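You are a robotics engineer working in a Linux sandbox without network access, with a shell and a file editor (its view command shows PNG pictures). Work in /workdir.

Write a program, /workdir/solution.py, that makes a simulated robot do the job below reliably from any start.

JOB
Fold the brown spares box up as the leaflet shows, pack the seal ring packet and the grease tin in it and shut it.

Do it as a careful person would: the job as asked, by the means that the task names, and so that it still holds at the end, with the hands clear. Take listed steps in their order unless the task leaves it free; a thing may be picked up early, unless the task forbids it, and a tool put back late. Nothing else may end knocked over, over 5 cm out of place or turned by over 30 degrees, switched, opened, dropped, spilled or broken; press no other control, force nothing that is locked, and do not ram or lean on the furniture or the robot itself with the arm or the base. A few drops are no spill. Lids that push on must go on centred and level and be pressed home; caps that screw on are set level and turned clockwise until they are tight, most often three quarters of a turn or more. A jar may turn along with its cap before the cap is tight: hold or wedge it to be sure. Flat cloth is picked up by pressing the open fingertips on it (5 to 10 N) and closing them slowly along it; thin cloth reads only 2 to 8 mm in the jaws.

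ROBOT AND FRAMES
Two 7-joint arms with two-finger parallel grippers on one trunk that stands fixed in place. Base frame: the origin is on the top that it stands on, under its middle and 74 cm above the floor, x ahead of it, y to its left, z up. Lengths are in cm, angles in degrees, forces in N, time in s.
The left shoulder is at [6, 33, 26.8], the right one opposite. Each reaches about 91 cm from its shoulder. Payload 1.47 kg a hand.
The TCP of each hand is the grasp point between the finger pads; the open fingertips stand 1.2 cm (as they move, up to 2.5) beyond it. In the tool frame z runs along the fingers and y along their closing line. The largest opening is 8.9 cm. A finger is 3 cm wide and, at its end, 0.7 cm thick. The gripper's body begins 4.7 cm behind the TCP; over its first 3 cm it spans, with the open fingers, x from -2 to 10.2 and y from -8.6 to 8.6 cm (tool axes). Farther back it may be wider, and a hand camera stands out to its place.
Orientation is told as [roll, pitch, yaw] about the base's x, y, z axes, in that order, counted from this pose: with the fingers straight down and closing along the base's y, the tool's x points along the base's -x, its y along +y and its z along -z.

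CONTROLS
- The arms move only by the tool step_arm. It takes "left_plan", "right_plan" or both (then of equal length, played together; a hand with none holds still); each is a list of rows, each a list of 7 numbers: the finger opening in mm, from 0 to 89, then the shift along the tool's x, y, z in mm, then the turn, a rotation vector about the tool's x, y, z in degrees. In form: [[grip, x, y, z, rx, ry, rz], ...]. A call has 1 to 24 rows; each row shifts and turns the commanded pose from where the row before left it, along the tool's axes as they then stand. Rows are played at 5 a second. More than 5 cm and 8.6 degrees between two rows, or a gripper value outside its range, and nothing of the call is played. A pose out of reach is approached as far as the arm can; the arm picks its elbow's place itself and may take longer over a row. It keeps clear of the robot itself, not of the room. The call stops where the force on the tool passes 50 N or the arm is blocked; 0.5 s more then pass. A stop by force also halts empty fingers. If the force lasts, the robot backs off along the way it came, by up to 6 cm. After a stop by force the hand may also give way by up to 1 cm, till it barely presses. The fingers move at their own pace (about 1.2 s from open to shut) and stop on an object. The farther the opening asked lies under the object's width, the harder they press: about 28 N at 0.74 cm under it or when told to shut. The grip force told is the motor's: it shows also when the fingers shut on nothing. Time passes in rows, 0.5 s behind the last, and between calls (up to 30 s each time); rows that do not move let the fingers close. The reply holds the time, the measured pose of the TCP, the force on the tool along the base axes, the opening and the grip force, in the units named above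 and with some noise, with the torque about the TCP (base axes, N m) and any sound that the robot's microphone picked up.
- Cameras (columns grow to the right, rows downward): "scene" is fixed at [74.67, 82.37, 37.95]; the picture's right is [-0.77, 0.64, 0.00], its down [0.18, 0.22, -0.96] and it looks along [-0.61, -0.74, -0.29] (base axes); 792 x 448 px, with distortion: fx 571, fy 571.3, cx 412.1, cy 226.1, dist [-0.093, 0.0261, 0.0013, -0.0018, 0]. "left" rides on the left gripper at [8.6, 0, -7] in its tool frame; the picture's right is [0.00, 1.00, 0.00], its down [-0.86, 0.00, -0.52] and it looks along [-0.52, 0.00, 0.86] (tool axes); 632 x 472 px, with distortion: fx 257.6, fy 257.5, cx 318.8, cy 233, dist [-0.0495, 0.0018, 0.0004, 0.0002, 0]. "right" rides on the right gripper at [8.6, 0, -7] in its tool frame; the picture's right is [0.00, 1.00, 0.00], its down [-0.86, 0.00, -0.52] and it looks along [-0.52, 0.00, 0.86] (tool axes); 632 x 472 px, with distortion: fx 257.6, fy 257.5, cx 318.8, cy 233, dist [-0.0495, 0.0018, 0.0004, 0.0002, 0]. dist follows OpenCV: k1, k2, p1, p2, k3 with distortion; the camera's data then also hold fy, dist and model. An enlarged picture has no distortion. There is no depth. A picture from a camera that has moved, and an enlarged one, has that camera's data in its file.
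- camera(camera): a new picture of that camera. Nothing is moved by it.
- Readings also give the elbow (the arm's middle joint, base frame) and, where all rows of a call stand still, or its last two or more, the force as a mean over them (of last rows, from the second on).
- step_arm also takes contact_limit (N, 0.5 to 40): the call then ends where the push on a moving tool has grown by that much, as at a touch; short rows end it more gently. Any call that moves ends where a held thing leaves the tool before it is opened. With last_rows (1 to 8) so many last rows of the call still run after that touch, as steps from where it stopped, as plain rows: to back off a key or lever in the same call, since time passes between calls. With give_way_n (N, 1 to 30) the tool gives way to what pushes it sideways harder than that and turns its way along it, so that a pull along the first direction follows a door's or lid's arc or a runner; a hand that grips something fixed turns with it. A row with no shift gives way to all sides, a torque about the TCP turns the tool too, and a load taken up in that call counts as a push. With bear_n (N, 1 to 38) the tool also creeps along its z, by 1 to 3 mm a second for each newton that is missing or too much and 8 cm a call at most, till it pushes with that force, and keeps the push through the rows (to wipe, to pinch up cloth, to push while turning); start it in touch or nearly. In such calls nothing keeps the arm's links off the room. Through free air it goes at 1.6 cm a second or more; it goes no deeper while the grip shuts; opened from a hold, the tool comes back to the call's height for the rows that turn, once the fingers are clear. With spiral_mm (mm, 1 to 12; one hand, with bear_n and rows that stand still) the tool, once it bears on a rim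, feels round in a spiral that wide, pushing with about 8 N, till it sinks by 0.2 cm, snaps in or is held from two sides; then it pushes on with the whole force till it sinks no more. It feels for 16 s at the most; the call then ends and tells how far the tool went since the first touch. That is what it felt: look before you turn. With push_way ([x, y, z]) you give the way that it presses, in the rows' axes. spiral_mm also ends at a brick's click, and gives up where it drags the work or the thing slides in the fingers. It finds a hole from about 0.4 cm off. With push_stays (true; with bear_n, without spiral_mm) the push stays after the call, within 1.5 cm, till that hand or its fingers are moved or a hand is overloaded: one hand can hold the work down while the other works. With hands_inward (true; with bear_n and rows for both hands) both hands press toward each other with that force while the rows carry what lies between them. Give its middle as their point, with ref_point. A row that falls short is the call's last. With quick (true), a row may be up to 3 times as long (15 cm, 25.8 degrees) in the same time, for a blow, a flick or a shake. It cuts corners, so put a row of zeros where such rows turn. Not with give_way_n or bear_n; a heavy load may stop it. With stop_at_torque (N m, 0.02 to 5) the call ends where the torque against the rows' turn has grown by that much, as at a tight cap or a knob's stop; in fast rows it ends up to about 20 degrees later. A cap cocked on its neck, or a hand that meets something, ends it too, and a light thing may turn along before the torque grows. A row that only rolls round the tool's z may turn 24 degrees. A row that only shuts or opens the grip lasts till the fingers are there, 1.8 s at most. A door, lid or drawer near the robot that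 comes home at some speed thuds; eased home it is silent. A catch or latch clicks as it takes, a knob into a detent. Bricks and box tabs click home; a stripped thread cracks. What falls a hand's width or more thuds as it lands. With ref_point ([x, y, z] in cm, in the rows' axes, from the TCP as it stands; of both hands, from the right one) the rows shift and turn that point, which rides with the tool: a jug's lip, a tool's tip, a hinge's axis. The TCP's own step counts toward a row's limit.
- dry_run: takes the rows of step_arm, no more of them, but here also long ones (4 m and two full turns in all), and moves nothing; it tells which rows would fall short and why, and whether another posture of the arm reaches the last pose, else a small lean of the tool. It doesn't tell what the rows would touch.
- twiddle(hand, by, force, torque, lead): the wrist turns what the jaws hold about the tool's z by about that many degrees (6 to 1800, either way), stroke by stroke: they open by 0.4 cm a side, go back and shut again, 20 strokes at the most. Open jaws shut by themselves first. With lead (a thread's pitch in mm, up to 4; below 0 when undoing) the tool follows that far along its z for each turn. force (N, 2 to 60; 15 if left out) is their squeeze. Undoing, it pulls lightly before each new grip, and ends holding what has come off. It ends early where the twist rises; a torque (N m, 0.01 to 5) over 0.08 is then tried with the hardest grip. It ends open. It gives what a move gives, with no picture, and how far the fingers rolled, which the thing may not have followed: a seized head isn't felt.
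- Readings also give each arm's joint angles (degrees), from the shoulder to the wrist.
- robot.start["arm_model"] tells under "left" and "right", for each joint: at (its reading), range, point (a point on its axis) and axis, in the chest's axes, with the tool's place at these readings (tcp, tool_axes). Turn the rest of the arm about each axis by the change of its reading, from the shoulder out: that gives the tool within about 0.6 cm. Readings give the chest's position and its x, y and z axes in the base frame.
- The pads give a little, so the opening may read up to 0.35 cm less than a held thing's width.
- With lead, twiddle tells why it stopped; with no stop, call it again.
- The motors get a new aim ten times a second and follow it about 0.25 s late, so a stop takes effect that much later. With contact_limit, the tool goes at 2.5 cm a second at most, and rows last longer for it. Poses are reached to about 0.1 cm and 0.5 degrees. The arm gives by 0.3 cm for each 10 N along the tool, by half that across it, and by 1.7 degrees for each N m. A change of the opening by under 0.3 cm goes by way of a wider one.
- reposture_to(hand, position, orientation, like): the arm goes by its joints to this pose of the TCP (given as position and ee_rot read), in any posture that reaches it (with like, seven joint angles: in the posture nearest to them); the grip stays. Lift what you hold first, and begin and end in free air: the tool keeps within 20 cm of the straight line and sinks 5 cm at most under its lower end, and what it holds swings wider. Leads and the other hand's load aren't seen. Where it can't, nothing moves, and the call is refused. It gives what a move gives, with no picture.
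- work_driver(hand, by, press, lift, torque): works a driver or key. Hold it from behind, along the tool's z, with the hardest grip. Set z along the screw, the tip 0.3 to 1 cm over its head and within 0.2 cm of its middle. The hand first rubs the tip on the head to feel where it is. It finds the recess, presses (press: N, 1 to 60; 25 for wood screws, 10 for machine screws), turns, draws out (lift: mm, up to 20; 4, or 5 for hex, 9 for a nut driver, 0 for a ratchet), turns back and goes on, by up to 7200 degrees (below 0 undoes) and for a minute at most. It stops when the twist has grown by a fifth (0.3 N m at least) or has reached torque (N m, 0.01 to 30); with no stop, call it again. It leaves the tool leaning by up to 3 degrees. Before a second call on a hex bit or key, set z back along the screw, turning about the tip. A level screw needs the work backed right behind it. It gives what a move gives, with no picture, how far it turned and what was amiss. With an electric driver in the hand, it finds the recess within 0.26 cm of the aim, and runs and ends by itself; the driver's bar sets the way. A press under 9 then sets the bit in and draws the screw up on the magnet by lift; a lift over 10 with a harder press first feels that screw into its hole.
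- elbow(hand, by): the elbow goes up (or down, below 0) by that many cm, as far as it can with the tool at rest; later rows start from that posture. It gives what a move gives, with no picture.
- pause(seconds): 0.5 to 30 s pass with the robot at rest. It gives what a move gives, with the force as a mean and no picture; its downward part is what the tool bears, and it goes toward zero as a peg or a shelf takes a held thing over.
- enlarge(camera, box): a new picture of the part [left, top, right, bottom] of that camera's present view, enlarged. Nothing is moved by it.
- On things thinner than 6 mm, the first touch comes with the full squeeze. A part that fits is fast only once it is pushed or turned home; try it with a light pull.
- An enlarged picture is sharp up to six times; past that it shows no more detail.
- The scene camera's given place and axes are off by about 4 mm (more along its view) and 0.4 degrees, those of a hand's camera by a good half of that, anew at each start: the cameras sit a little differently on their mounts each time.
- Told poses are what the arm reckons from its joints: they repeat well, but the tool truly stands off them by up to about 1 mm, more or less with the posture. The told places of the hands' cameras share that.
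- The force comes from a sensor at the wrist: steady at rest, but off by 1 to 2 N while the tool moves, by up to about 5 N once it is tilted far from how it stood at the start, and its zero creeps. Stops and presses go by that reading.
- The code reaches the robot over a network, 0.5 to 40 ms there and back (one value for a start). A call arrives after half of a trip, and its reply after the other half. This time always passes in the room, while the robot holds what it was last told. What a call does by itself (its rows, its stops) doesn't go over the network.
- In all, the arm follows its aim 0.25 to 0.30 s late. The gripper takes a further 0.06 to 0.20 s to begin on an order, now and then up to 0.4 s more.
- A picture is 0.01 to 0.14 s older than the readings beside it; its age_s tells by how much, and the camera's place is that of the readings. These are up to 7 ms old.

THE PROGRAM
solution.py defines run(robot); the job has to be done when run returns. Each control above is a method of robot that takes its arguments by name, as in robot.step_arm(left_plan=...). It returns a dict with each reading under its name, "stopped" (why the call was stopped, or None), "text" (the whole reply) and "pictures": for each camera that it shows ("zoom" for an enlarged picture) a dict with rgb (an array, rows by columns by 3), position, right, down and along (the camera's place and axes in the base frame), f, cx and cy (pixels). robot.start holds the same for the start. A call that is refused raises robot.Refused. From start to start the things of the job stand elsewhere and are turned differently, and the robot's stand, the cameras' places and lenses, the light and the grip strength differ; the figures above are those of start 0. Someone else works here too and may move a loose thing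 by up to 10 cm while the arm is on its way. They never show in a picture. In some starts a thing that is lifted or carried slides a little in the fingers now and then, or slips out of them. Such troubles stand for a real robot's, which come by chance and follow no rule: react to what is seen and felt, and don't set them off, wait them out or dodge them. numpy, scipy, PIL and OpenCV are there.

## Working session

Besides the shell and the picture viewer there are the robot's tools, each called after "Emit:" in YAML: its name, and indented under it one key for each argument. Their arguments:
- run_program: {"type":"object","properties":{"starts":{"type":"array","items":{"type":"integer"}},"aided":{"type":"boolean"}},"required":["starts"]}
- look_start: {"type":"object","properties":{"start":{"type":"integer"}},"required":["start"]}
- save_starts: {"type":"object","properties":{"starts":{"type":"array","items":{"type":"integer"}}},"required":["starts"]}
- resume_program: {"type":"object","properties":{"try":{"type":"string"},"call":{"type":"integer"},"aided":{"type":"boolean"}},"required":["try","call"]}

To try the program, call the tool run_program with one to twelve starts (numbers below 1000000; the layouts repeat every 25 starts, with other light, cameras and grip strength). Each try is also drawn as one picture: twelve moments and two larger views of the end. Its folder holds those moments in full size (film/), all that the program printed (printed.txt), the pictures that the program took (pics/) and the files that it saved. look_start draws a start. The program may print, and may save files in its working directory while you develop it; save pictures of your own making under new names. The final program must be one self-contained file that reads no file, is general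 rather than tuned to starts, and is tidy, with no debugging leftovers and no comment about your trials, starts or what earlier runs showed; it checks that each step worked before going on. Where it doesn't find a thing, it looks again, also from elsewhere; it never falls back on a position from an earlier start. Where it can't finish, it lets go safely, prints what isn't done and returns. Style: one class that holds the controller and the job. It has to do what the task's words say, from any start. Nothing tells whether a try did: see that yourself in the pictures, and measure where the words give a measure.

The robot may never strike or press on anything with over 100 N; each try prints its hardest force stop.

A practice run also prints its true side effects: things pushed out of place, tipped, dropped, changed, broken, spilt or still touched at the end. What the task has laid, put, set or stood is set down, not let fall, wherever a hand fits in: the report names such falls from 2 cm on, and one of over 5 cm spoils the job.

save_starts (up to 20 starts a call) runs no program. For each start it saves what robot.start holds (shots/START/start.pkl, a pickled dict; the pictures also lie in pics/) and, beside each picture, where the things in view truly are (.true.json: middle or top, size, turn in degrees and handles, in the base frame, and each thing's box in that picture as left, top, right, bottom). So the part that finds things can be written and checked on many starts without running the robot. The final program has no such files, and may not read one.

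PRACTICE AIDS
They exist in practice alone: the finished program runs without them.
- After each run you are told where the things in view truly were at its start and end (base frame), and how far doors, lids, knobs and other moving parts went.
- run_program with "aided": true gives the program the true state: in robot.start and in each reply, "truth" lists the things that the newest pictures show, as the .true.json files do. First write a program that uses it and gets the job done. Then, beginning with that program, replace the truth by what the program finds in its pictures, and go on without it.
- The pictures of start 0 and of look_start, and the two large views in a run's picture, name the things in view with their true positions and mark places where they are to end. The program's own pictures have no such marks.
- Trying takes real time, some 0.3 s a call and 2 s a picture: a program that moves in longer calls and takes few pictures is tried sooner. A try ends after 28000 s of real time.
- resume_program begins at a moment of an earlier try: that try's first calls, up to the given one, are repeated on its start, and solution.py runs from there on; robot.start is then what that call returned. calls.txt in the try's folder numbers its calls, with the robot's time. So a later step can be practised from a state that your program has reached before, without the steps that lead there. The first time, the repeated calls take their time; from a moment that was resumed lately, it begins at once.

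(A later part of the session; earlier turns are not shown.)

Emit:
run_program:
  starts: [29,31,35,39,47,48,37,40,30]
  aided: true

```text
start 29: the program ran to its end; ended at 1191 s after 704 calls; force stops 0; side effects: none; picture: runs/071_start29/film.png
truly, at the start (base frame, cm): brown spares box middle [19.2, 9.2, 0.2], turned -2.0 degrees; seal ring packet middle [29.8, -21.8, 0.9], turned -98.0 degrees; grease tin middle [4.2, -14.0, 0.9], turned 108.0 degrees; brown spares box right back ear middle [31.3, 21.1, 0.2], turned to 0.0 degrees (shut 90.0, open 0.0); brown spares box right side middle [31.0, 8.8, 0.2], turned to 0.0 degrees (shut 90.0, open 0.0); brown spares box right lid wing middle [30.7, 33.3, 0.2], turned to 0.0 degrees (shut 90.0, open 0.0); brown spares box right front ear middle [30.6, -3.4, 0.2], turned to -0.0 degrees (shut 90.0, open 0.0); brown spares box back wall middle [19.5, 21.5, 0.2], turned to -0.0 degrees (shut 90.0, open 0.0); brown spares box lid middle [19.9, 33.3, 0.2], turned to 0.0 degrees (shut 90.0, open 0.0); brown spares box front wall middle [18.8, -3.1, 0.2], turned to -0.0 degrees (shut 90.0, open 0.0); brown spares box inner wall middle [18.6, -9.1, 0.2], turned to -0.0 degrees (shut 90.0, open 0.0); brown spares box wall top middle [18.7, -6.1, 0.2], turned to -0.0 degrees (shut 90.0, open 0.0); brown spares box left back ear middle [7.7, 21.8, 0.2], turned to 0.0 degrees (shut 90.0, open 0.0); brown spares box left side middle [7.3, 9.5, 0.2], turned to 0.0 degrees (shut 90.0, open 0.0)
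truly, at the end (base frame, cm): brown spares box inside top [24.5, -9.1, 0.3], turned -11.0 degrees; brown spares box wall top middle [22.7, -18.4, 5.5], turned to 81.0 degrees (shut 90.0, open 0.0); brown spares box lid middle [24.6, -8.6, 5.1], turned to 93.7 degrees (shut 90.0, open 0.0); brown spares box left lid wing middle [16.0, -7.2, 3.0], turned to 90.1 degrees (shut 90.0, open 0.0); brown spares box left side middle [15.5, -7.5, 2.8], turned to 89.6 degrees (shut 90.0, open 0.0); brown spares box inner wall middle [22.7, -18.1, 2.9], turned to 98.1 degrees (shut 90.0, open 0.0); brown spares box front wall middle [22.6, -18.8, 2.8], turned to 89.5 degrees (shut 90.0, open 0.0); brown spares box lid flap middle [22.8, -17.6, 2.6], turned to 86.3 degrees (shut 90.0, open 0.0); brown spares box back wall middle [26.4, 0.3, 2.8], turned to 88.4 degrees (shut 90.0, open 0.0); brown spares box right lid wing middle [32.9, -10.5, 3.0], turned to 94.8 degrees (shut 90.0, open 0.0); brown spares box right side middle [33.5, -11.0, 2.8], turned to 89.7 degrees (shut 90.0, open 0.0)
truly, parts that move: brown spares box right back ear turns from 90 (shut) to 0 (open) degrees: 0 at the start, -24.4 to 165 on the way, 93.3 at the end; brown spares box right side turns from 90 (shut) to 0 (open) degrees: 0 at the start, 0 to 145.1 on the way, 89.7 at the end; brown spares box right lid wing turns from 90 (shut) to 0 (open) degrees: 0 at the start, 0 to 160.9 on the way, 94.8 at the end; brown spares box right front ear turns from 90 (shut) to 0 (open) degrees: -0 at the start, -24.5 to 153.9 on the way, 89.6 at the end; brown spares box back wall turns from 90 (shut) to 0 (open) degrees: -0 at the start, -2 to 90.6 on the way, 88.4 at the end; brown spares box lid turns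 from 90 (shut) to 0 (open) degrees: 0 at the start, -3 to 93.7 on the way, 93.7 at the end; brown spares box front wall turns from 90 (shut) to 0 (open) degrees: -0 at the start, -0.2 to 90.5 on the way, 89.5 at the end; brown spares box inner wall turns from 90 (shut) to 0 (open) degrees: -0 at the start, -0 to 108.8 on the way, 98.1 at the end

start 31: the program ran to its end; ended at 1126 s after 671 calls; force stops 0; side effects: none; picture: runs/071_start31/film.png
truly, at the start (base frame, cm): brown spares box middle [23.1, 5.9, 0.2], turned 38.0 degrees; seal ring packet middle [24.6, -33.9, 0.9], turned -33.0 degrees; brown spares box inside top [23.0, 6.1, 0.3], turned 38.0 degrees; grease tin middle [16.7, -20.0, 0.9], turned -178.0 degrees; brown spares box right front ear middle [39.9, 3.5, 0.2], turned to -0.0 degrees (shut 90.0, open 0.0); brown spares box right side middle [32.5, 13.2, 0.2], turned to 0.0 degrees (shut 90.0, open 0.0); brown spares box front wall middle [30.6, -3.8, 0.2], turned to -0.0 degrees (shut 90.0, open 0.0); brown spares box wall top middle [32.5, -6.2, 0.2], turned to -0.0 degrees (shut 90.0, open 0.0); brown spares box inner wall middle [34.3, -8.5, 0.2], turned to -0.0 degrees (shut 90.0, open 0.0); brown spares box right back ear middle [25.0, 22.8, 0.2], turned to 0.0 degrees (shut 90.0, open 0.0); brown spares box left front ear middle [21.3, -11.0, 0.2], turned to -0.0 degrees (shut 90.0, open 0.0); brown spares box left side middle [13.8, -1.3, 0.2], turned to 0.0 degrees (shut 90.0, open 0.0); brown spares box back wall middle [15.6, 15.7, 0.2], turned to -0.0 degrees (shut 90.0, open 0.0); brown spares box left back ear middle [6.3, 8.4, 0.2], turned to 0.0 degrees (shut 90.0, open 0.0)
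truly, at the end (base frame, cm): brown spares box inside top [26.0, -6.3, 0.3], turned -13.0 degrees; brown spares box wall top middle [24.0, -15.5, 5.5], turned to 81.2 degrees (shut 90.0, open 0.0); brown spares box lid middle [26.2, -5.7, 5.1], turned to 94.2 degrees (shut 90.0, open 0.0); brown spares box left lid wing middle [17.6, -4.1, 3.0], turned to 89.8 degrees (shut 90.0, open 0.0); brown spares box left side middle [17.1, -4.4, 2.8], turned to 89.7 degrees (shut 90.0, open 0.0); brown spares box inner wall middle [24.0, -15.2, 2.9], turned to 98.0 degrees (shut 90.0, open 0.0); brown spares box front wall middle [23.9, -15.9, 2.8], turned to 89.5 degrees (shut 90.0, open 0.0); brown spares box lid flap middle [24.1, -14.7, 2.6], turned to 85.6 degrees (shut 90.0, open 0.0); brown spares box back wall middle [28.1, 3.1, 2.8], turned to 87.8 degrees (shut 90.0, open 0.0); brown spares box right lid wing middle [34.4, -7.9, 3.0], turned to 94.7 degrees (shut 90.0, open 0.0); brown spares box right side middle [34.9, -8.4, 2.8], turned to 89.7 degrees (shut 90.0, open 0.0); leaflet middle [-16.1, 10.0, 13.3], turned 89.0 degrees
truly, parts that move: brown spares box right front ear turns from 90 (shut) to 0 (open) degrees: -0 at the start, -18.4 to 149.6 on the way, 89.6 at the end; brown spares box right side turns from 90 (shut) to 0 (open) degrees: 0 at the start, 0 to 142.9 on the way, 89.7 at the end; brown spares box front wall turns from 90 (shut) to 0 (open) degrees: -0 at the start, -0.1 to 90.5 on the way, 89.5 at the end; brown spares box wall top turns from 90 (shut) to 0 (open) degrees: -0 at the start, -0 to 97.1 on the way, 81.2 at the end; brown spares box inner wall turns from 90 (shut) to 0 (open) degrees: -0 at the start, -0 to 108.3 on the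 way, 98 at the end; brown spares box right back ear turns from 90 (shut) to 0 (open) degrees: 0 at the start, -18.4 to 164.1 on the way, 90 at the end; brown spares box left front ear turns from 90 (shut) to 0 (open) degrees: -0 at the start, -26.4 to 153.2 on the way, 89.6 at the end; brown spares box left side turns from 90 (shut) to 0 (open) degrees: 0 at the start, 0 to 145.8 on the way, 89.7 at the end

start 35: the program ran to its end; ended at 1113 s after 667 calls; force stops 0; side effects: none; picture: runs/071_start35/film.png
truly, at the start (base frame, cm): brown spares box middle [23.7, 7.5, 0.2], turned 1.0 degrees; seal ring packet middle [24.5, -26.1, 0.9], turned 120.0 degrees; brown spares box inside top [23.7, 7.7, 0.3], turned 1.0 degrees; grease tin middle [11.6, -23.1, 0.9], turned -118.0 degrees; brown spares box right side middle [35.6, 7.7, 0.2], turned to 0.0 degrees (shut 90.0, open 0.0); brown spares box right front ear middle [35.7, -4.6, 0.2], turned to -0.0 degrees (shut 90.0, open 0.0); brown spares box right back ear middle [35.4, 19.9, 0.2], turned to 0.0 degrees (shut 90.0, open 0.0); brown spares box front wall middle [23.9, -4.8, 0.2], turned to -0.0 degrees (shut 90.0, open 0.0); brown spares box back wall middle [23.6, 19.8, 0.2], turned to -0.0 degrees (shut 90.0, open 0.0); brown spares box wall top middle [23.9, -7.8, 0.2], turned to -0.0 degrees (shut 90.0, open 0.0); brown spares box inner wall middle [24.0, -10.7, 0.2], turned to -0.0 degrees (shut 90.0, open 0.0); brown spares box right lid wing middle [34.2, 32.1, 0.2], turned to 0.0 degrees (shut 90.0, open 0.0); brown spares box left side middle [11.9, 7.4, 0.2], turned to 0.0 degrees (shut 90.0, open 0.0); brown spares box lid middle [23.5, 31.6, 0.2], turned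 to 0.0 degrees (shut 90.0, open 0.0); brown spares box left front ear middle [12.1, -4.9, 0.2], turned to -0.0 degrees (shut 90.0, open 0.0); brown spares box left back ear middle [11.8, 19.6, 0.2], turned to 0.0 degrees (shut 90.0, open 0.0)
truly, at the end (base frame, cm): brown spares box inside top [29.2, -6.2, 0.3], turned -1.0 degrees; brown spares box wall top middle [29.1, -15.7, 5.5], turned to 82.5 degrees (shut 90.0, open 0.0); brown spares box lid middle [29.2, -5.7, 5.1], turned to 93.6 degrees (shut 90.0, open 0.0); brown spares box inner wall middle [29.1, -15.3, 2.9], turned to 96.7 degrees (shut 90.0, open 0.0); brown spares box front wall middle [29.1, -16.1, 2.8], turned to 89.5 degrees (shut 90.0, open 0.0); brown spares box lid flap middle [29.1, -14.9, 2.6], turned to 86.3 degrees (shut 90.0, open 0.0); brown spares box left lid wing middle [20.7, -5.9, 3.0], turned to 95.9 degrees (shut 90.0, open 0.0); brown spares box left side middle [20.0, -6.3, 2.8], turned to 89.8 degrees (shut 90.0, open 0.0); brown spares box right lid wing middle [37.9, -6.1, 3.0], turned to 89.5 degrees (shut 90.0, open 0.0); brown spares box right side middle [38.4, -6.5, 2.8], turned to 89.6 degrees (shut 90.0, open 0.0); brown spares box back wall middle [29.3, 3.4, 2.8], turned to 88.4 degrees (shut 90.0, open 0.0)
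truly, parts that move: brown spares box right side turns from 90 (shut) to 0 (open) degrees: 0 at the start, 0 to 144.7 on the way, 89.6 at the end; brown spares box right front ear turns from 90 (shut) to 0 (open) degrees: -0 at the start, -23.4 to 151.5 on the way, 89.6 at the end; brown spares box right back ear turns from 90 (shut) to 0 (open) degrees: 0 at the start, -23.4 to 158.3 on the way, 89.6 at the end; brown spares box front wall turns from 90 (shut) to 0 (open) degrees: -0 at the start, -0 to 90.6 on the way, 89.5 at the end; brown spares box back wall turns from 90 (shut) to 0 (open) degrees: -0 at the start, -0.2 to 90.6 on the way, 88.4 at the end; brown spares box wall top turns from 90 (shut) to 0 (open) degrees: -0 at the start, -0 to 96.1 on the way, 82.5 at the end; brown spares box inner wall turns from 90 (shut) to 0 (open) degrees: -0 at the start, -0 to 108.2 on the way, 96.7 at the end; brown spares box right lid wing turns from 90 (shut) to 0 (open) degrees: 0 at the start, 0 to 159.1 on the way, 89.5 at the end

start 39: the program ran to its end; ended at 1240 s after 747 calls; force stops 0; side effects: none; picture: runs/071_start39/film.png
truly, at the start (base frame, cm): brown spares box middle [19.7, 12.4, 0.2], turned -8.0 degrees; seal ring packet middle [22.8, -27.3, 0.9], turned -96.0 degrees; brown spares box inside top [19.7, 12.5, 0.3], turned -8.0 degrees; grease tin middle [15.0, -13.9, 0.9], turned -146.0 degrees; brown spares box right side middle [31.4, 10.7, 0.2], turned to -0.0 degrees (shut 90.0, open 0.0); brown spares box right front ear middle [29.6, -1.4, 0.2], turned to -0.0 degrees (shut 90.0, open 0.0); brown spares box right back ear middle [33.1, 22.8, 0.2], turned to 0.0 degrees (shut 90.0, open 0.0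); brown spares box front wall middle [17.9, 0.2, 0.2], turned to -0.0 degrees (shut 90.0, open 0.0); brown spares box wall top middle [17.5, -2.8, 0.2], turned to -0.0 degrees (shut 90.0, open 0.0); brown spares box inner wall middle [17.0, -5.7, 0.2], turned to -0.0 degrees (shut 90.0, open 0.0); brown spares box back wall middle [21.4, 24.6, 0.2], turned to -0.0 degrees (shut 90.0, open 0.0); brown spares box right lid wing middle [33.9, 35.0, 0.2], turned to 0.0 degrees (shut 90.0, open 0.0); brown spares box left side middle [8.0, 14.1, 0.2], turned to 0.0 degrees (shut 90.0, open 0.0); brown spares box left front ear middle [6.2, 2.0, 0.2], turned to -0.0 degrees (shut 90.0, open 0.0); brown spares box lid middle [23.1, 36.3, 0.2], turned to 0.0 degrees (shut 90.0, open 0.0)
truly, at the end (base frame, cm): brown spares box inside top [24.6, -6.4, 0.3], turned -18.0 degrees; brown spares box wall top middle [21.6, -15.5, 5.5], turned to 81.3 degrees (shut 90.0, open 0.0); brown spares box lid middle [24.8, -5.9, 5.2], turned to 93.7 degrees (shut 90.0, open 0.0); brown spares box inner wall middle [21.7, -15.1, 2.9], turned to 97.9 degrees (shut 90.0, open 0.0); brown spares box front wall middle [21.5, -15.8, 2.8], turned to 89.5 degrees (shut 90.0, open 0.0); brown spares box right lid wing middle [32.7, -8.9, 3.1], turned to 95.1 degrees (shut 90.0, open 0.0); brown spares box right side middle [33.2, -9.5, 2.8], turned to 89.6 degrees (shut 90.0, open 0.0); brown spares box left lid wing middle [16.4, -3.5, 3.1], turned to 90.1 degrees (shut 90.0, open 0.0); brown spares box left side middle [15.8, -3.7, 2.8], turned to 89.6 degrees (shut 90.0, open 0.0); brown spares box back wall middle [27.6, 2.7, 2.8], turned to 87.8 degrees (shut 90.0, open 0.0)
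truly, parts that move: brown spares box right side turns from 90 (shut) to 0 (open) degrees: -0 at the start, -0 to 143.5 on the way, 89.6 at the end; brown spares box right front ear turns from 90 (shut) to 0 (open) degrees: -0 at the start, -19.9 to 148.2 on the way, 89.6 at the end; brown spares box right back ear turns from 90 (shut) to 0 (open) degrees: 0 at the start, -19.9 to 166.2 on the way, 90 at the end; brown spares box front wall turns from 90 (shut) to 0 (open) degrees: -0 at the start, -0.5 to 90.5 on the way, 89.5 at the end; brown spares box wall top turns from 90 (shut) to 0 (open) degrees: -0 at the start, -0.1 to 97 on the way, 81.3 at the end; brown spares box inner wall turns from 90 (shut) to 0 (open) degrees: -0 at the start, -0 to 108.8 on the way, 97.9 at the end; brown spares box back wall turns from 90 (shut) to 0 (open) degrees: -0 at the start, -2 to 90.6 on the way, 87.8 at the end; brown spares box right lid wing turns from 90 (shut) to 0 (open) degrees: 0 at the start, 0 to 161.7 on the way, 95.1 at the end

start 47: the program ran to its end; ended at 1158 s after 705 calls; force stops 1, the hardest at 50 N; side effects: none; picture: runs/071_start47/film.png
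truly, at the start (base frame, cm): brown spares box middle [19.3, 12.2, 0.2], turned -4.0 degrees; seal ring packet middle [29.7, -17.1, 0.9], turned -14.0 degrees; brown spares box inside top [19.3, 12.4, 0.3], turned -4.0 degrees; grease tin middle [9.2, -14.9, 0.9], turned 76.0 degrees; brown spares box right back ear middle [32.0, 23.5, 0.2], turned to 0.0 degrees (shut 90.0, open 0.0); brown spares box right side middle [31.1, 11.3, 0.2], turned to 0.0 degrees (shut 90.0, open 0.0); brown spares box right lid wing middle [32.0, 35.8, 0.2], turned to 0.0 degrees (shut 90.0, open 0.0); brown spares box right front ear middle [30.1, -0.9, 0.2], turned to -0.0 degrees (shut 90.0, open 0.0); brown spares box back wall middle [20.3, 24.5, 0.2], turned to -0.0 degrees (shut 90.0, open 0.0); brown spares box inner wall middle [17.9, -6.0, 0.2], turned to -0.0 degrees (shut 90.0, open 0.0); brown spares box wall top middle [18.1, -3.1, 0.2], turned to -0.0 degrees (shut 90.0, open 0.0); brown spares box lid middle [21.2, 36.3, 0.2], turned to 0.0 degrees (shut 90.0, open 0.0); brown spares box front wall middle [18.3, -0.1, 0.2], turned to -0.0 degrees (shut 90.0, open 0.0)
truly, at the end (base frame, cm): brown spares box middle [25.5, -6.3, 0.2], turned -9.0 degrees; brown spares box wall top middle [24.1, -15.5, 5.5], turned to 82.0 degrees (shut 90.0, open 0.0); brown spares box lid middle [25.6, -5.6, 5.3], turned to 93.2 degrees (shut 90.0, open 0.0); brown spares box lid flap middle [24.2, -14.7, 2.9], turned to 86.7 degrees (shut 90.0, open 0.0); brown spares box inner wall middle [24.2, -15.1, 2.9], turned to 97.1 degrees (shut 90.0, open 0.0); brown spares box front wall middle [24.1, -15.8, 2.8], turned to 89.5 degrees (shut 90.0, open 0.0); brown spares box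 left lid wing middle [17.2, -4.6, 3.2], turned to 96.0 degrees (shut 90.0, open 0.0); brown spares box left side middle [16.5, -4.9, 2.8], turned to 89.6 degrees (shut 90.0, open 0.0); brown spares box right front ear middle [30.3, -16.4, 2.8], turned to 89.6 degrees (shut 90.0, open 0.0); brown spares box back wall middle [27.0, 3.4, 2.8], turned to 87.9 degrees (shut 90.0, open 0.0); brown spares box right lid wing middle [34.2, -7.2, 3.2], turned to 89.9 degrees (shut 90.0, open 0.0); brown spares box right side middle [34.6, -7.6, 2.8], turned to 89.6 degrees (shut 90.0, open 0.0)
truly, parts that move: brown spares box right back ear turns from 90 (shut) to 0 (open) degrees: 0 at the start, -21.7 to 163.7 on the way, 91.7 at the end; brown spares box right side turns from 90 (shut) to 0 (open) degrees: 0 at the start, 0 to 144.1 on the way, 89.6 at the end; brown spares box right lid wing turns from 90 (shut) to 0 (open) degrees: 0 at the start, 0 to 160.4 on the way, 89.9 at the end; brown spares box right front ear turns from 90 (shut) to 0 (open) degrees: -0 at the start, -21.8 to 154.9 on the way, 89.6 at the end; brown spares box back wall turns from 90 (shut) to 0 (open) degrees: -0 at the start, -2.2 to 90.6 on the way, 87.9 at the end; brown spares box inner wall turns from 90 (shut) to 0 (open) degrees: -0 at the start, -0 to 101.4 on the way, 97.1 at the end; brown spares box wall top turns from 90 (shut) to 0 (open) degrees: -0 at the start, -0.1 to 97.2 on the way, 82 at the end; brown spares box lid turns from 90 (shut) to 0 (open) degrees: 0 at the start, -2.7 to 93.2 on the way, 93.2 at the end

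start 48: the program ran to its end; ended at 1127 s after 694 calls; force stops 0; side effects: none; picture: runs/071_start48/film.png
truly, at the start (base frame, cm): brown spares box middle [24.1, 10.0, 0.2], turned 1.0 degrees; seal ring packet middle [11.0, -23.3, 0.9], turned -178.0 degrees; brown spares box inside top [24.1, 10.2, 0.3], turned 1.0 degrees; grease tin middle [8.5, -10.2, 0.9], turned 38.0 degrees; brown spares box right side middle [35.9, 10.3, 0.2], turned to 0.0 degrees (shut 90.0, open 0.0); brown spares box right back ear middle [35.6, 22.5, 0.2], turned to 0.0 degrees (shut 90.0, open 0.0); brown spares box right front ear middle [36.1, -2.0, 0.2], turned to -0.0 degrees (shut 90.0, open 0.0); brown spares box back wall middle [23.8, 22.4, 0.2], turned to -0.0 degrees (shut 90.0, open 0.0); brown spares box inner wall middle [24.5, -8.2, 0.2], turned to -0.0 degrees (shut 90.0, open 0.0); brown spares box right lid wing middle [34.4, 34.7, 0.2], turned to 0.0 degrees (shut 90.0, open 0.0); brown spares box front wall middle [24.3, -2.3, 0.2], turned to -0.0 degrees (shut 90.0, open 0.0); brown spares box wall top middle [24.4, -5.3, 0.2], turned to -0.0 degrees (shut 90.0, open 0.0); brown spares box lid middle [23.6, 34.2, 0.2], turned to 0.0 degrees (shut 90.0, open 0.0); brown spares box left side middle [12.3, 9.8, 0.2], turned to 0.0 degrees (shut 90.0, open 0.0); brown spares box left back ear middle [12.0, 22.0, 0.2], turned to 0.0 degrees (shut 90.0, open 0.0); brown spares box left front ear middle [12.5, -2.5, 0.2], turned to -0.0 degrees (shut 90.0, open 0.0)
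truly, at the end (base frame, cm): brown spares box inside top [27.1, -5.9, 0.3], turned -3.0 degrees; brown spares box wall top middle [26.6, -15.4, 5.5], turned to 80.9 degrees (shut 90.0, open 0.0); brown spares box lid middle [27.1, -5.4, 5.1], turned to 93.7 degrees (shut 90.0, open 0.0); brown spares box inner wall middle [26.6, -15.0, 2.9], turned to 98.2 degrees (shut 90.0, open 0.0); brown spares box front wall middle [26.6, -15.7, 2.8], turned to 89.5 degrees (shut 90.0, open 0.0); brown spares box lid flap middle [26.6, -14.6, 2.6], turned to 86.3 degrees (shut 90.0, open 0.0); brown spares box right lid wing middle [35.8, -6.1, 3.0], turned to 89.9 degrees (shut 90.0, open 0.0); brown spares box right side middle [36.2, -6.5, 2.8], turned to 89.7 degrees (shut 90.0, open 0.0); brown spares box left lid wing middle [18.6, -5.2, 3.0], turned to 95.0 degrees (shut 90.0, open 0.0); brown spares box left side middle [17.9, -5.6, 2.8], turned to 89.7 degrees (shut 90.0, open 0.0); brown spares box back wall middle [27.5, 3.7, 2.8], turned to 88.4 degrees (shut 90.0, open 0.0)
truly, parts that move: brown spares box right side turns from 90 (shut) to 0 (open) degrees: 0 at the start, 0 to 142.2 on the way, 89.7 at the end; brown spares box right back ear turns from 90 (shut) to 0 (open) degrees: 0 at the start, -16.5 to 166.2 on the way, 93.7 at the end; brown spares box right front ear turns from 90 (shut) to 0 (open) degrees: -0 at the start, -16.6 to 154.3 on the way, 89.6 at the end; brown spares box back wall turns from 90 (shut) to 0 (open) degrees: -0 at the start, -1.5 to 90.6 on the way, 88.4 at the end; brown spares box inner wall turns from 90 (shut) to 0 (open) degrees: -0 at the start, -0 to 109.9 on the way, 98.2 at the end; brown spares box right lid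 wing turns from 90 (shut) to 0 (open) degrees: 0 at the start, 0 to 161 on the way, 89.9 at the end; brown spares box front wall turns from 90 (shut) to 0 (open) degrees: -0 at the start, -0 to 90.6 on the way, 89.5 at the end; brown spares box wall top turns from 90 (shut) to 0 (open) degrees: -0 at the start, -0 to 97.4 on the way, 80.9 at the end

start 37: the program ran to its end; ended at 1165 s after 690 calls; force stops 1, the hardest at 50 N; side effects: none; picture: runs/071_start37/film.png
truly, at the start (base frame, cm): brown spares box middle [17.0, 12.5, 0.2], turned 12.0 degrees; seal ring packet middle [23.8, -17.8, 0.9], turned -8.0 degrees; brown spares box inside top [17.0, 12.7, 0.3], turned 12.0 degrees; grease tin middle [14.2, -21.4, 0.9], turned -93.0 degrees; brown spares box right side middle [28.6, 14.9, 0.2], turned to 0.0 degrees (shut 90.0, open 0.0); brown spares box right front ear middle [31.1, 2.9, 0.2], turned to -0.0 degrees (shut 90.0, open 0.0); brown spares box right back ear middle [26.1, 26.9, 0.2], turned to 0.0 degrees (shut 90.0, open 0.0); brown spares box inner wall middle [20.8, -5.4, 0.2], turned to -0.0 degrees (shut 90.0, open 0.0); brown spares box wall top middle [20.2, -2.5, 0.2], turned to -0.0 degrees (shut 90.0, open 0.0); brown spares box front wall middle [19.6, 0.4, 0.2], turned to -0.0 degrees (shut 90.0, open 0.0); brown spares box back wall middle [14.5, 24.6, 0.2], turned to -0.0 degrees (shut 90.0, open 0.0); brown spares box right lid wing middle [22.6, 38.7, 0.2], turned to 0.0 degrees (shut 90.0, open 0.0)
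truly, at the end (base frame, cm): brown spares box middle [24.1, -6.4, 0.2], turned -8.0 degrees; brown spares box inside top [24.2, -6.3, 0.3], turned -8.0 degrees; brown spares box wall top middle [22.8, -15.7, 5.5], turned to 80.8 degrees (shut 90.0, open 0.0); brown spares box lid middle [24.2, -5.8, 5.2], turned to 93.1 degrees (shut 90.0, open 0.0); brown spares box right front ear middle [29.0, -16.6, 2.8], turned to 89.6 degrees (shut 90.0, open 0.0); brown spares box inner wall middle [22.9, -15.3, 3.0], turned to 98.3 degrees (shut 90.0, open 0.0); brown spares box lid flap middle [22.9, -14.9, 2.8], turned to 86.8 degrees (shut 90.0, open 0.0); brown spares box front wall middle [22.8, -16.0, 2.8], turned to 89.5 degrees (shut 90.0, open 0.0); brown spares box right lid wing middle [32.8, -7.3, 3.1], turned to 90.1 degrees (shut 90.0, open 0.0); brown spares box right side middle [33.2, -7.8, 2.8], turned to 89.7 degrees (shut 90.0, open 0.0); brown spares box back wall middle [25.5, 3.2, 2.8], turned to 88.2 degrees (shut 90.0, open 0.0); brown spares box left lid wing middle [15.8, -4.9, 3.2], turned to 94.6 degrees (shut 90.0, open 0.0); brown spares box left side middle [15.1, -5.1, 2.8], turned to 89.6 degrees (shut 90.0, open 0.0)
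truly, parts that move: brown spares box right side turns from 90 (shut) to 0 (open) degrees: 0 at the start, 0 to 145.4 on the way, 89.7 at the end; brown spares box right front ear turns from 90 (shut) to 0 (open) degrees: -0 at the start, -25.2 to 151.8 on the way, 89.6 at the end; brown spares box right back ear turns from 90 (shut) to 0 (open) degrees: 0 at the start, -25.2 to 166.2 on the way, 93.5 at the end; brown spares box inner wall turns from 90 (shut) to 0 (open) degrees: -0 at the start, -0 to 109.2 on the way, 98.3 at the end; brown spares box wall top turns from 90 (shut) to 0 (open) degrees: -0 at the start, -0 to 95.7 on the way, 80.8 at the end; brown spares box front wall turns from 90 (shut) to 0 (open) degrees: -0 at the start, -0 to 90.5 on the way, 89.5 at the end; brown spares box back wall turns from 90 (shut) to 0 (open) degrees: -0 at the start, -2 to 90.6 on the way, 88.2 at the end; brown spares box right lid wing turns from 90 (shut) to 0 (open) degrees: 0 at the start, 0 to 162.6 on the way, 90.1 at the end

start 40: the program ran to its end; ended at 1368 s after 772 calls; force stops 0; side effects: none; picture: runs/071_start40/film.png
truly, at the start (base frame, cm): brown spares box middle [11.2, -15.7, 0.2], turned 2.0 degrees; seal ring packet middle [18.9, -43.7, 0.9], turned 54.0 degrees; brown spares box inside top [11.2, -15.5, 0.3], turned 2.0 degrees; grease tin middle [7.6, -53.0, 0.9], turned 102.0 degrees; brown spares box right back ear middle [22.5, -3.0, 0.2], turned to 0.0 degrees (shut 90.0, open 0.0); brown spares box right side middle [23.0, -15.2, 0.2], turned to 0.0 degrees (shut 90.0, open 0.0); brown spares box right lid wing middle [21.0, 9.2, 0.2], turned to 0.0 degrees (shut 90.0, open 0.0); brown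 spares box right front ear middle [23.5, -27.5, 0.2], turned to -0.0 degrees (shut 90.0, open 0.0); brown spares box back wall middle [10.7, -3.4, 0.2], turned to -0.0 degrees (shut 90.0, open 0.0)
truly, at the end (base frame, cm): brown spares box middle [20.7, -6.5, 0.2], turned -4.0 degrees; brown spares box inside top [20.7, -6.4, 0.3], turned -4.0 degrees; brown spares box wall top middle [20.1, -15.9, 5.5], turned to 81.0 degrees (shut 90.0, open 0.0); brown spares box lid middle [20.8, -5.8, 5.4], turned to 92.7 degrees (shut 90.0, open 0.0); brown spares box left lid wing middle [12.2, -5.6, 3.3], turned to 93.9 degrees (shut 90.0, open 0.0); brown spares box left side middle [11.6, -5.9, 2.8], turned to 89.5 degrees (shut 90.0, open 0.0); brown spares box lid flap middle [20.2, -15.0, 3.1], turned to 87.1 degrees (shut 90.0, open 0.0); brown spares box inner wall middle [20.1, -15.5, 2.9], turned to 98.1 degrees (shut 90.0, open 0.0); brown spares box front wall middle [20.1, -16.2, 2.8], turned to 89.5 degrees (shut 90.0, open 0.0); brown spares box back wall middle [21.4, 3.2, 2.8], turned to 87.8 degrees (shut 90.0, open 0.0); brown spares box right back ear middle [27.6, 2.3, 2.8], turned to 90.6 degrees (shut 90.0, open 0.0); brown spares box right lid wing middle [29.5, -6.8, 3.3], turned to 89.8 degrees (shut 90.0, open 0.0); brown spares box right side middle [29.9, -7.2, 2.8], turned to 89.6 degrees (shut 90.0, open 0.0); leaflet middle [-26.3, -20.4, 13.3], turned 87.0 degrees
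truly, parts that move: brown spares box right back ear turns from 90 (shut) to 0 (open) degrees: 0 at the start, -17.2 to 166.1 on the way, 90.6 at the end; brown spares box right side turns from 90 (shut) to 0 (open) degrees: 0 at the start, 0 to 142.5 on the way, 89.6 at the end; brown spares box right lid wing turns from 90 (shut) to 0 (open) degrees: 0 at the start, 0 to 161.5 on the way, 89.8 at the end; brown spares box right front ear turns from 90 (shut) to 0 (open) degrees: -0 at the start, -17.3 to 149.2 on the way, 89.6 at the end; brown spares box back wall turns from 90 (shut) to 0 (open) degrees: -0 at the start, -1.8 to 90.6 on the way, 87.8 at the end; brown spares box lid flap turns from 90 (shut) to 0 (open) degrees: 0 at the start, 0 to 127.7 on the way, 87.1 at the end; brown spares box lid turns from 90 (shut) to 0 (open) degrees: 0 at the start, -2.8 to 92.7 on the way, 92.7 at the end; brown spares box front wall turns from 90 (shut) to 0 (open) degrees: -0 at the start, -0.2 to 90.5 on the way, 89.5 at the end

start 30: the program ran to its end; ended at 1205 s after 764 calls; force stops 0; side effects: none; picture: runs/071_start30/film.png
truly, at the start (base frame, cm): brown spares box middle [15.9, -1.7, 0.2], turned -175.0 degrees; seal ring packet middle [17.2, 27.0, 0.9], turned 19.0 degrees; brown spares box inside top [15.9, -1.8, 0.3], turned -175.0 degrees; grease tin middle [28.0, 26.2, 0.9], turned -17.0 degrees; marker pen middle [45.0, 34.0, 0.9], turned -70.0 degrees; parts bin middle [49.0, 71.0, 6.3], turned -90.0 degrees; brown spares box left side middle [27.6, -0.7, 0.2], turned to 0.0 degrees (shut 90.0, open 0.0); leaflet middle [42.9, -25.5, 13.3], turned -99.0 degrees; brown spares box left front ear middle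 [26.6, 11.5, 0.2], turned to -0.0 degrees (shut 90.0, open 0.0); brown spares box left back ear middle [28.6, -12.9, 0.2], turned to 0.0 degrees (shut 90.0, open 0.0); brown spares box left lid wing middle [28.6, -25.2, 0.2], turned to 0.0 degrees (shut 90.0, open 0.0); brown spares box front wall middle [14.8, 10.6, 0.2], turned to -0.0 degrees (shut 90.0, open 0.0); brown spares box back wall middle [16.9, -14.0, 0.2], turned to -0.0 degrees (shut 90.0, open 0.0); brown spares box wall top middle [14.6, 13.6, 0.2], turned to -0.0 degrees (shut 90.0, open 0.0); brown spares box inner wall middle [14.3, 16.5, 0.2], turned to -0.0 degrees (shut 90.0, open 0.0)
truly, at the end (base frame, cm): brown spares box inside top [24.2, 9.2, 0.3], turned 179.0 degrees; brown spares box wall top middle [24.3, 18.7, 5.5], turned to 82.1 degrees (shut 90.0, open 0.0); brown spares box lid middle [24.2, 8.7, 5.2], turned to 93.7 degrees (shut 90.0, open 0.0); brown spares box inner wall middle [24.2, 18.3, 2.9], turned to 97.1 degrees (shut 90.0, open 0.0); brown spares box front wall middle [24.3, 19.0, 2.8], turned to 89.5 degrees (shut 90.0, open 0.0); brown spares box lid flap middle [24.2, 17.9, 2.7], turned to 86.2 degrees (shut 90.0, open 0.0); brown spares box left lid wing middle [32.9, 8.9, 3.1], turned to 89.8 degrees (shut 90.0, open 0.0); brown spares box left side middle [33.3, 9.3, 2.8], turned to 89.7 degrees (shut 90.0, open 0.0); brown spares box back wall middle [24.1, -0.4, 2.8], turned to 88.1 degrees (shut 90.0, open 0.0); brown spares box right lid wing middle [15.6, 9.1, 3.1], turned to 93.5 degrees (shut 90.0, open 0.0); brown spares box right side middle [15.0, 9.4, 2.8], turned to 89.7 degrees (shut 90.0, open 0.0); leaflet middle [42.9, -25.5, 13.3], turned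 -99.0 degrees; marker pen middle [45.0, 34.0, 0.9], turned -70.0 degrees
truly, parts that move: brown spares box left side turns from 90 (shut) to 0 (open) degrees: 0 at the start, 0 to 143.5 on the way, 89.7 at the end; brown spares box left front ear turns from 90 (shut) to 0 (open) degrees: -0 at the start, -19.9 to 152.8 on the way, 89.6 at the end; brown spares box left back ear turns from 90 (shut) to 0 (open) degrees: 0 at the start, -19.8 to 164.9 on the way, 93.1 at the end; brown spares box left lid wing turns from 90 (shut) to 0 (open) degrees: 0 at the start, 0 to 162.1 on the way, 89.8 at the end; brown spares box front wall turns from 90 (shut) to 0 (open) degrees: -0 at the start, -0 to 90.5 on the way, 89.5 at the end; brown spares box back wall turns from 90 (shut) to 0 (open) degrees: -0 at the start, -2.3 to 90.6 on the way, 88.1 at the end; brown spares box wall top turns from 90 (shut) to 0 (open) degrees: -0 at the start, -0 to 97.2 on the way, 82.1 at the end; brown spares box inner wall turns from 90 (shut) to 0 (open) degrees: -0 at the start, -0 to 107.5 on the way, 97.1 at the end
```

```bash
cd /workdir; dev/c 071 29,31,35,39,47,48,37,40,30 | grep -v '^move box: [^!A-Z]*[A-Z]\{0,3\}=[^!]*$' | cut -c1-300
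```

```text
== 29 #16 @19,9,-2 
== 31 #16 @23,6,38 
shut lid: #581 disturbed 574 [0. 0. 0.] #598 disturbed 590 [0. 0. 0.] room 0.2 -> [26. -6. -12.] 2.8 2s 
== 35 #16 @24,8,0 
move box: #348 @24,-6,-0 #395 
pack tin: touch535 #542 touch550 #558 #578 @30,-3,15 
== 39 #15 @20,12,-8 
move box: #109 @22,3,-6 
move box: #129 @25,-5,-3 
pack packet: r0.0 #624 
== 47 #15 @19,12,-4 
move box: #93 @23,2,-3 g[0.3 0.4] 
near side: FORCE185 !stopped in row 15 (right hand): the force on the tool passed #193 @29,-4,6 nS=68/69 g[0.3 0.4] 
== 48 #17 @24,10,1 
lock front wall: #374 disturbed 368 [0. 0. 0.1] (click, click) #401 WT=90/80 IW=90/99 
shut lid: #630 disturbed 622 [-0.1 -0.2 0.] #649 disturbed 640 [0.1 0.2 0.] #694 @27,-6,-3 BW=91/88 L=91/94 FL=89/86 s[-0.7 0.1] The box is folded, packed and shut. END t1127 real 1090 cpu 68
== 37 #16 @17,12,12 
near side: FORCE91 !stopped in row 15 (left hand): the force on the tool passed  #99 @21,14,16 nS=69/70 
move box: #420 @24,-6,-0 #466 
== 40 #16 @11,-16,2 
move box: r-1.1 #39 @19,-8,3 
pack tin: disturbed 714 [0. 0. 0.] [-0.1 -0.1 -7.4] #721 
shut lid: #770 BW=90/88 L=91/93 FL=89/87 fBE=97/91 The box is folded, packed and shut. END t1368 real 1292 cpu 121
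== 30 #17 @16,-2,184 
move box: #36 @19,0,172 
move box: #55 @22,0,165 
shut lid: r1.1 #764 BW=90/88 L=91/94 FL=89/86 The box is folded, packed and shut. END t1205 real 1212 cpu 80
```

```bash
cd /workdir && ls src dev runs | head -150 && wc -l src/* && cat dev/mk
```

```text
dev:
base.py
bump.py
c
cal.py
cal2.py
dbg.py
e1.py
e2.py
e3.py
e4.py
e5.py
e6.py
e7.py
e8.py
e9.py
ed.py
f
flow.py
fold.py
gl.py
hm.py
hz.py
it.py
kin.py
l
mk
mot.py
ov.py
pc
plan.py
roll.py
routes.py
s
start.py
sv.py
track.py
tv.py
vis.py
vw.py

runs:
003_start16
004_start16
005_start10
006_start10
007_start14
008_start20
009_start20
010_start20
011_start20
012_start20
013_start20
014_start10
015_start10
016_start10
017_start10
018_start10
019_start10
020_start10
021_start10
022_start10
023_start10
024_start10
025_start2
026_start16
027_start10
028_start10
029_start10
030_start10
031_start10
032_start10
033_start10
034_start10
035_start10
036_start10
037_start10
038_start10
039_start10
040_start10
041_start10
042_start10
043_start10
044_start10
045_start10
046_start10
047_start10
048_start0
048_start15
048_start18
048_start24
048_start6
048_start7
049_start10
050_start10
051_start10
052_start10
053_start0
053_start10
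054_start10
055_start10
056_start10
057_start0
057_start10
057_start14
057_start16
057_start18
057_start2
057_start20
057_start6
058_start10
059_start0
059_start10
059_start14
059_start16
059_start18
059_start2
059_start20
059_start6
060_start0
060_start1
060_start18
060_start2
060_start20
060_start4
060_start5
060_start8
061_start3
062_start3
063_start1
063_start18
063_start2
063_start20
063_start3
063_start5
063_start8
063_start9
064_start1
065_start0
065_start11
065_start13
065_start15
065_start17
065_start21
065_start7
065_start9
066_start7
067_start15
067_start20
067_start24
  297 src/a_geo.py
   91 src/b_arm.py
  152 src/c_mov.py
  181 src/d_plan.py
  172 src/e_vis.py
  279 src/f_fold.py
  209 src/g_pack.py
   99 src/h_job.py
 1480 total
#!/bin/bash
# dev/mk [until-label | max attempts] [state-file] [extra.py]   |   dev/mk final
cd /workdir; cat src/*.py > solution.py
if [ "$1" != final ]; then echo "UNTIL='$1'; STATE='$( [ -n "$2" ] && cat $2)'" >> solution.py; cat dev/dbg.py $3 >> solution.py; fi
python3 -m py_compile solution.py
```

```bash
cd /workdir && dev/f 071_start37 "FOLD THE NEAR SIDE" 1 25 | cut -c1-260
```

```text
FOLD THE NEAR SIDE
  room 2.4 [(r, (0, 180, 15)), (l)]
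86 l[-0.4 0.6 0.2] [-0.1 0.3 0.3]
87 l[0.4 3.8 11.8] [-0.1 0.3 0.3]
88 l[0. 4.3 13.7] [-0.1 0.3 0.3]
89 l[0.5 4.1 16.5] [-0.1 0.3 0.3]
90 l[-0.8 1.6 15.8] [-0.1 0.3 0.3]
   STOP 91 step_arm stopped in row 15 (left hand): the force on the tool passed its limit at 50 N (the readings are from after the l[0.6 -0.5 2.9]z3.1 r[-1.2 0.2 3.7]z5.5
91 l[0.5 -0. 3.5] r[-1.5 0.4 3.9] nS=132 [0.6 0.7 -0.3]
Trying to fold the near side: stopped in row 15 (left hand): the force on the tool passed its limit at 50 N (the readings are from after the stop); the commanded pose is 
  #99 t177 [21.3 13.9 16.] err [0.1 -0.1 0.3] nS=69/70
FOLD THE NEAR SIDE
  room 2.8 [(r, (4, 0, 0)), (l)]
112 l[-1.5 1.9 7.6] [-0.1 0.1 -0.3]
113 l[-4.8 4.5 22.2] [-0.1 0.1 -0.3]
114 l[-2. -0.1 10.9] [-0.1 0.1 -0.3]
115 l[-2.5 3.4 20.2] [-0.1 -0. -0.3]
116 l[-0.7 1.1 14.5] [-0.1 -0. -0.3]
117 l[-0.8 0.9 14.5] [-0.1 -0. -0.3]
118 l[1.6 1.2 13.7] r[-7.1 -2.1 9.8] nS=141 nFE=-12 nBE=-12 [0. 0.2 -1.]
120 l[1.8 1.7 13.9] r[-0.1 0.2 -0.2] nS=84 nFE=-7 nBE=-7 [0.1 0.2 -1.]
  #128 t224 [21.5 14. 14.9] err [0. -0.1 -0.1] nS=84/84 nFE=0/-7 nBE=0/-7
FOLD THE NEAR FRONT EAR
  room 0.7 -> [24.5 3. 0.] 2.8 4s
SET THE SEAL RING PACKET ASIDE
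```

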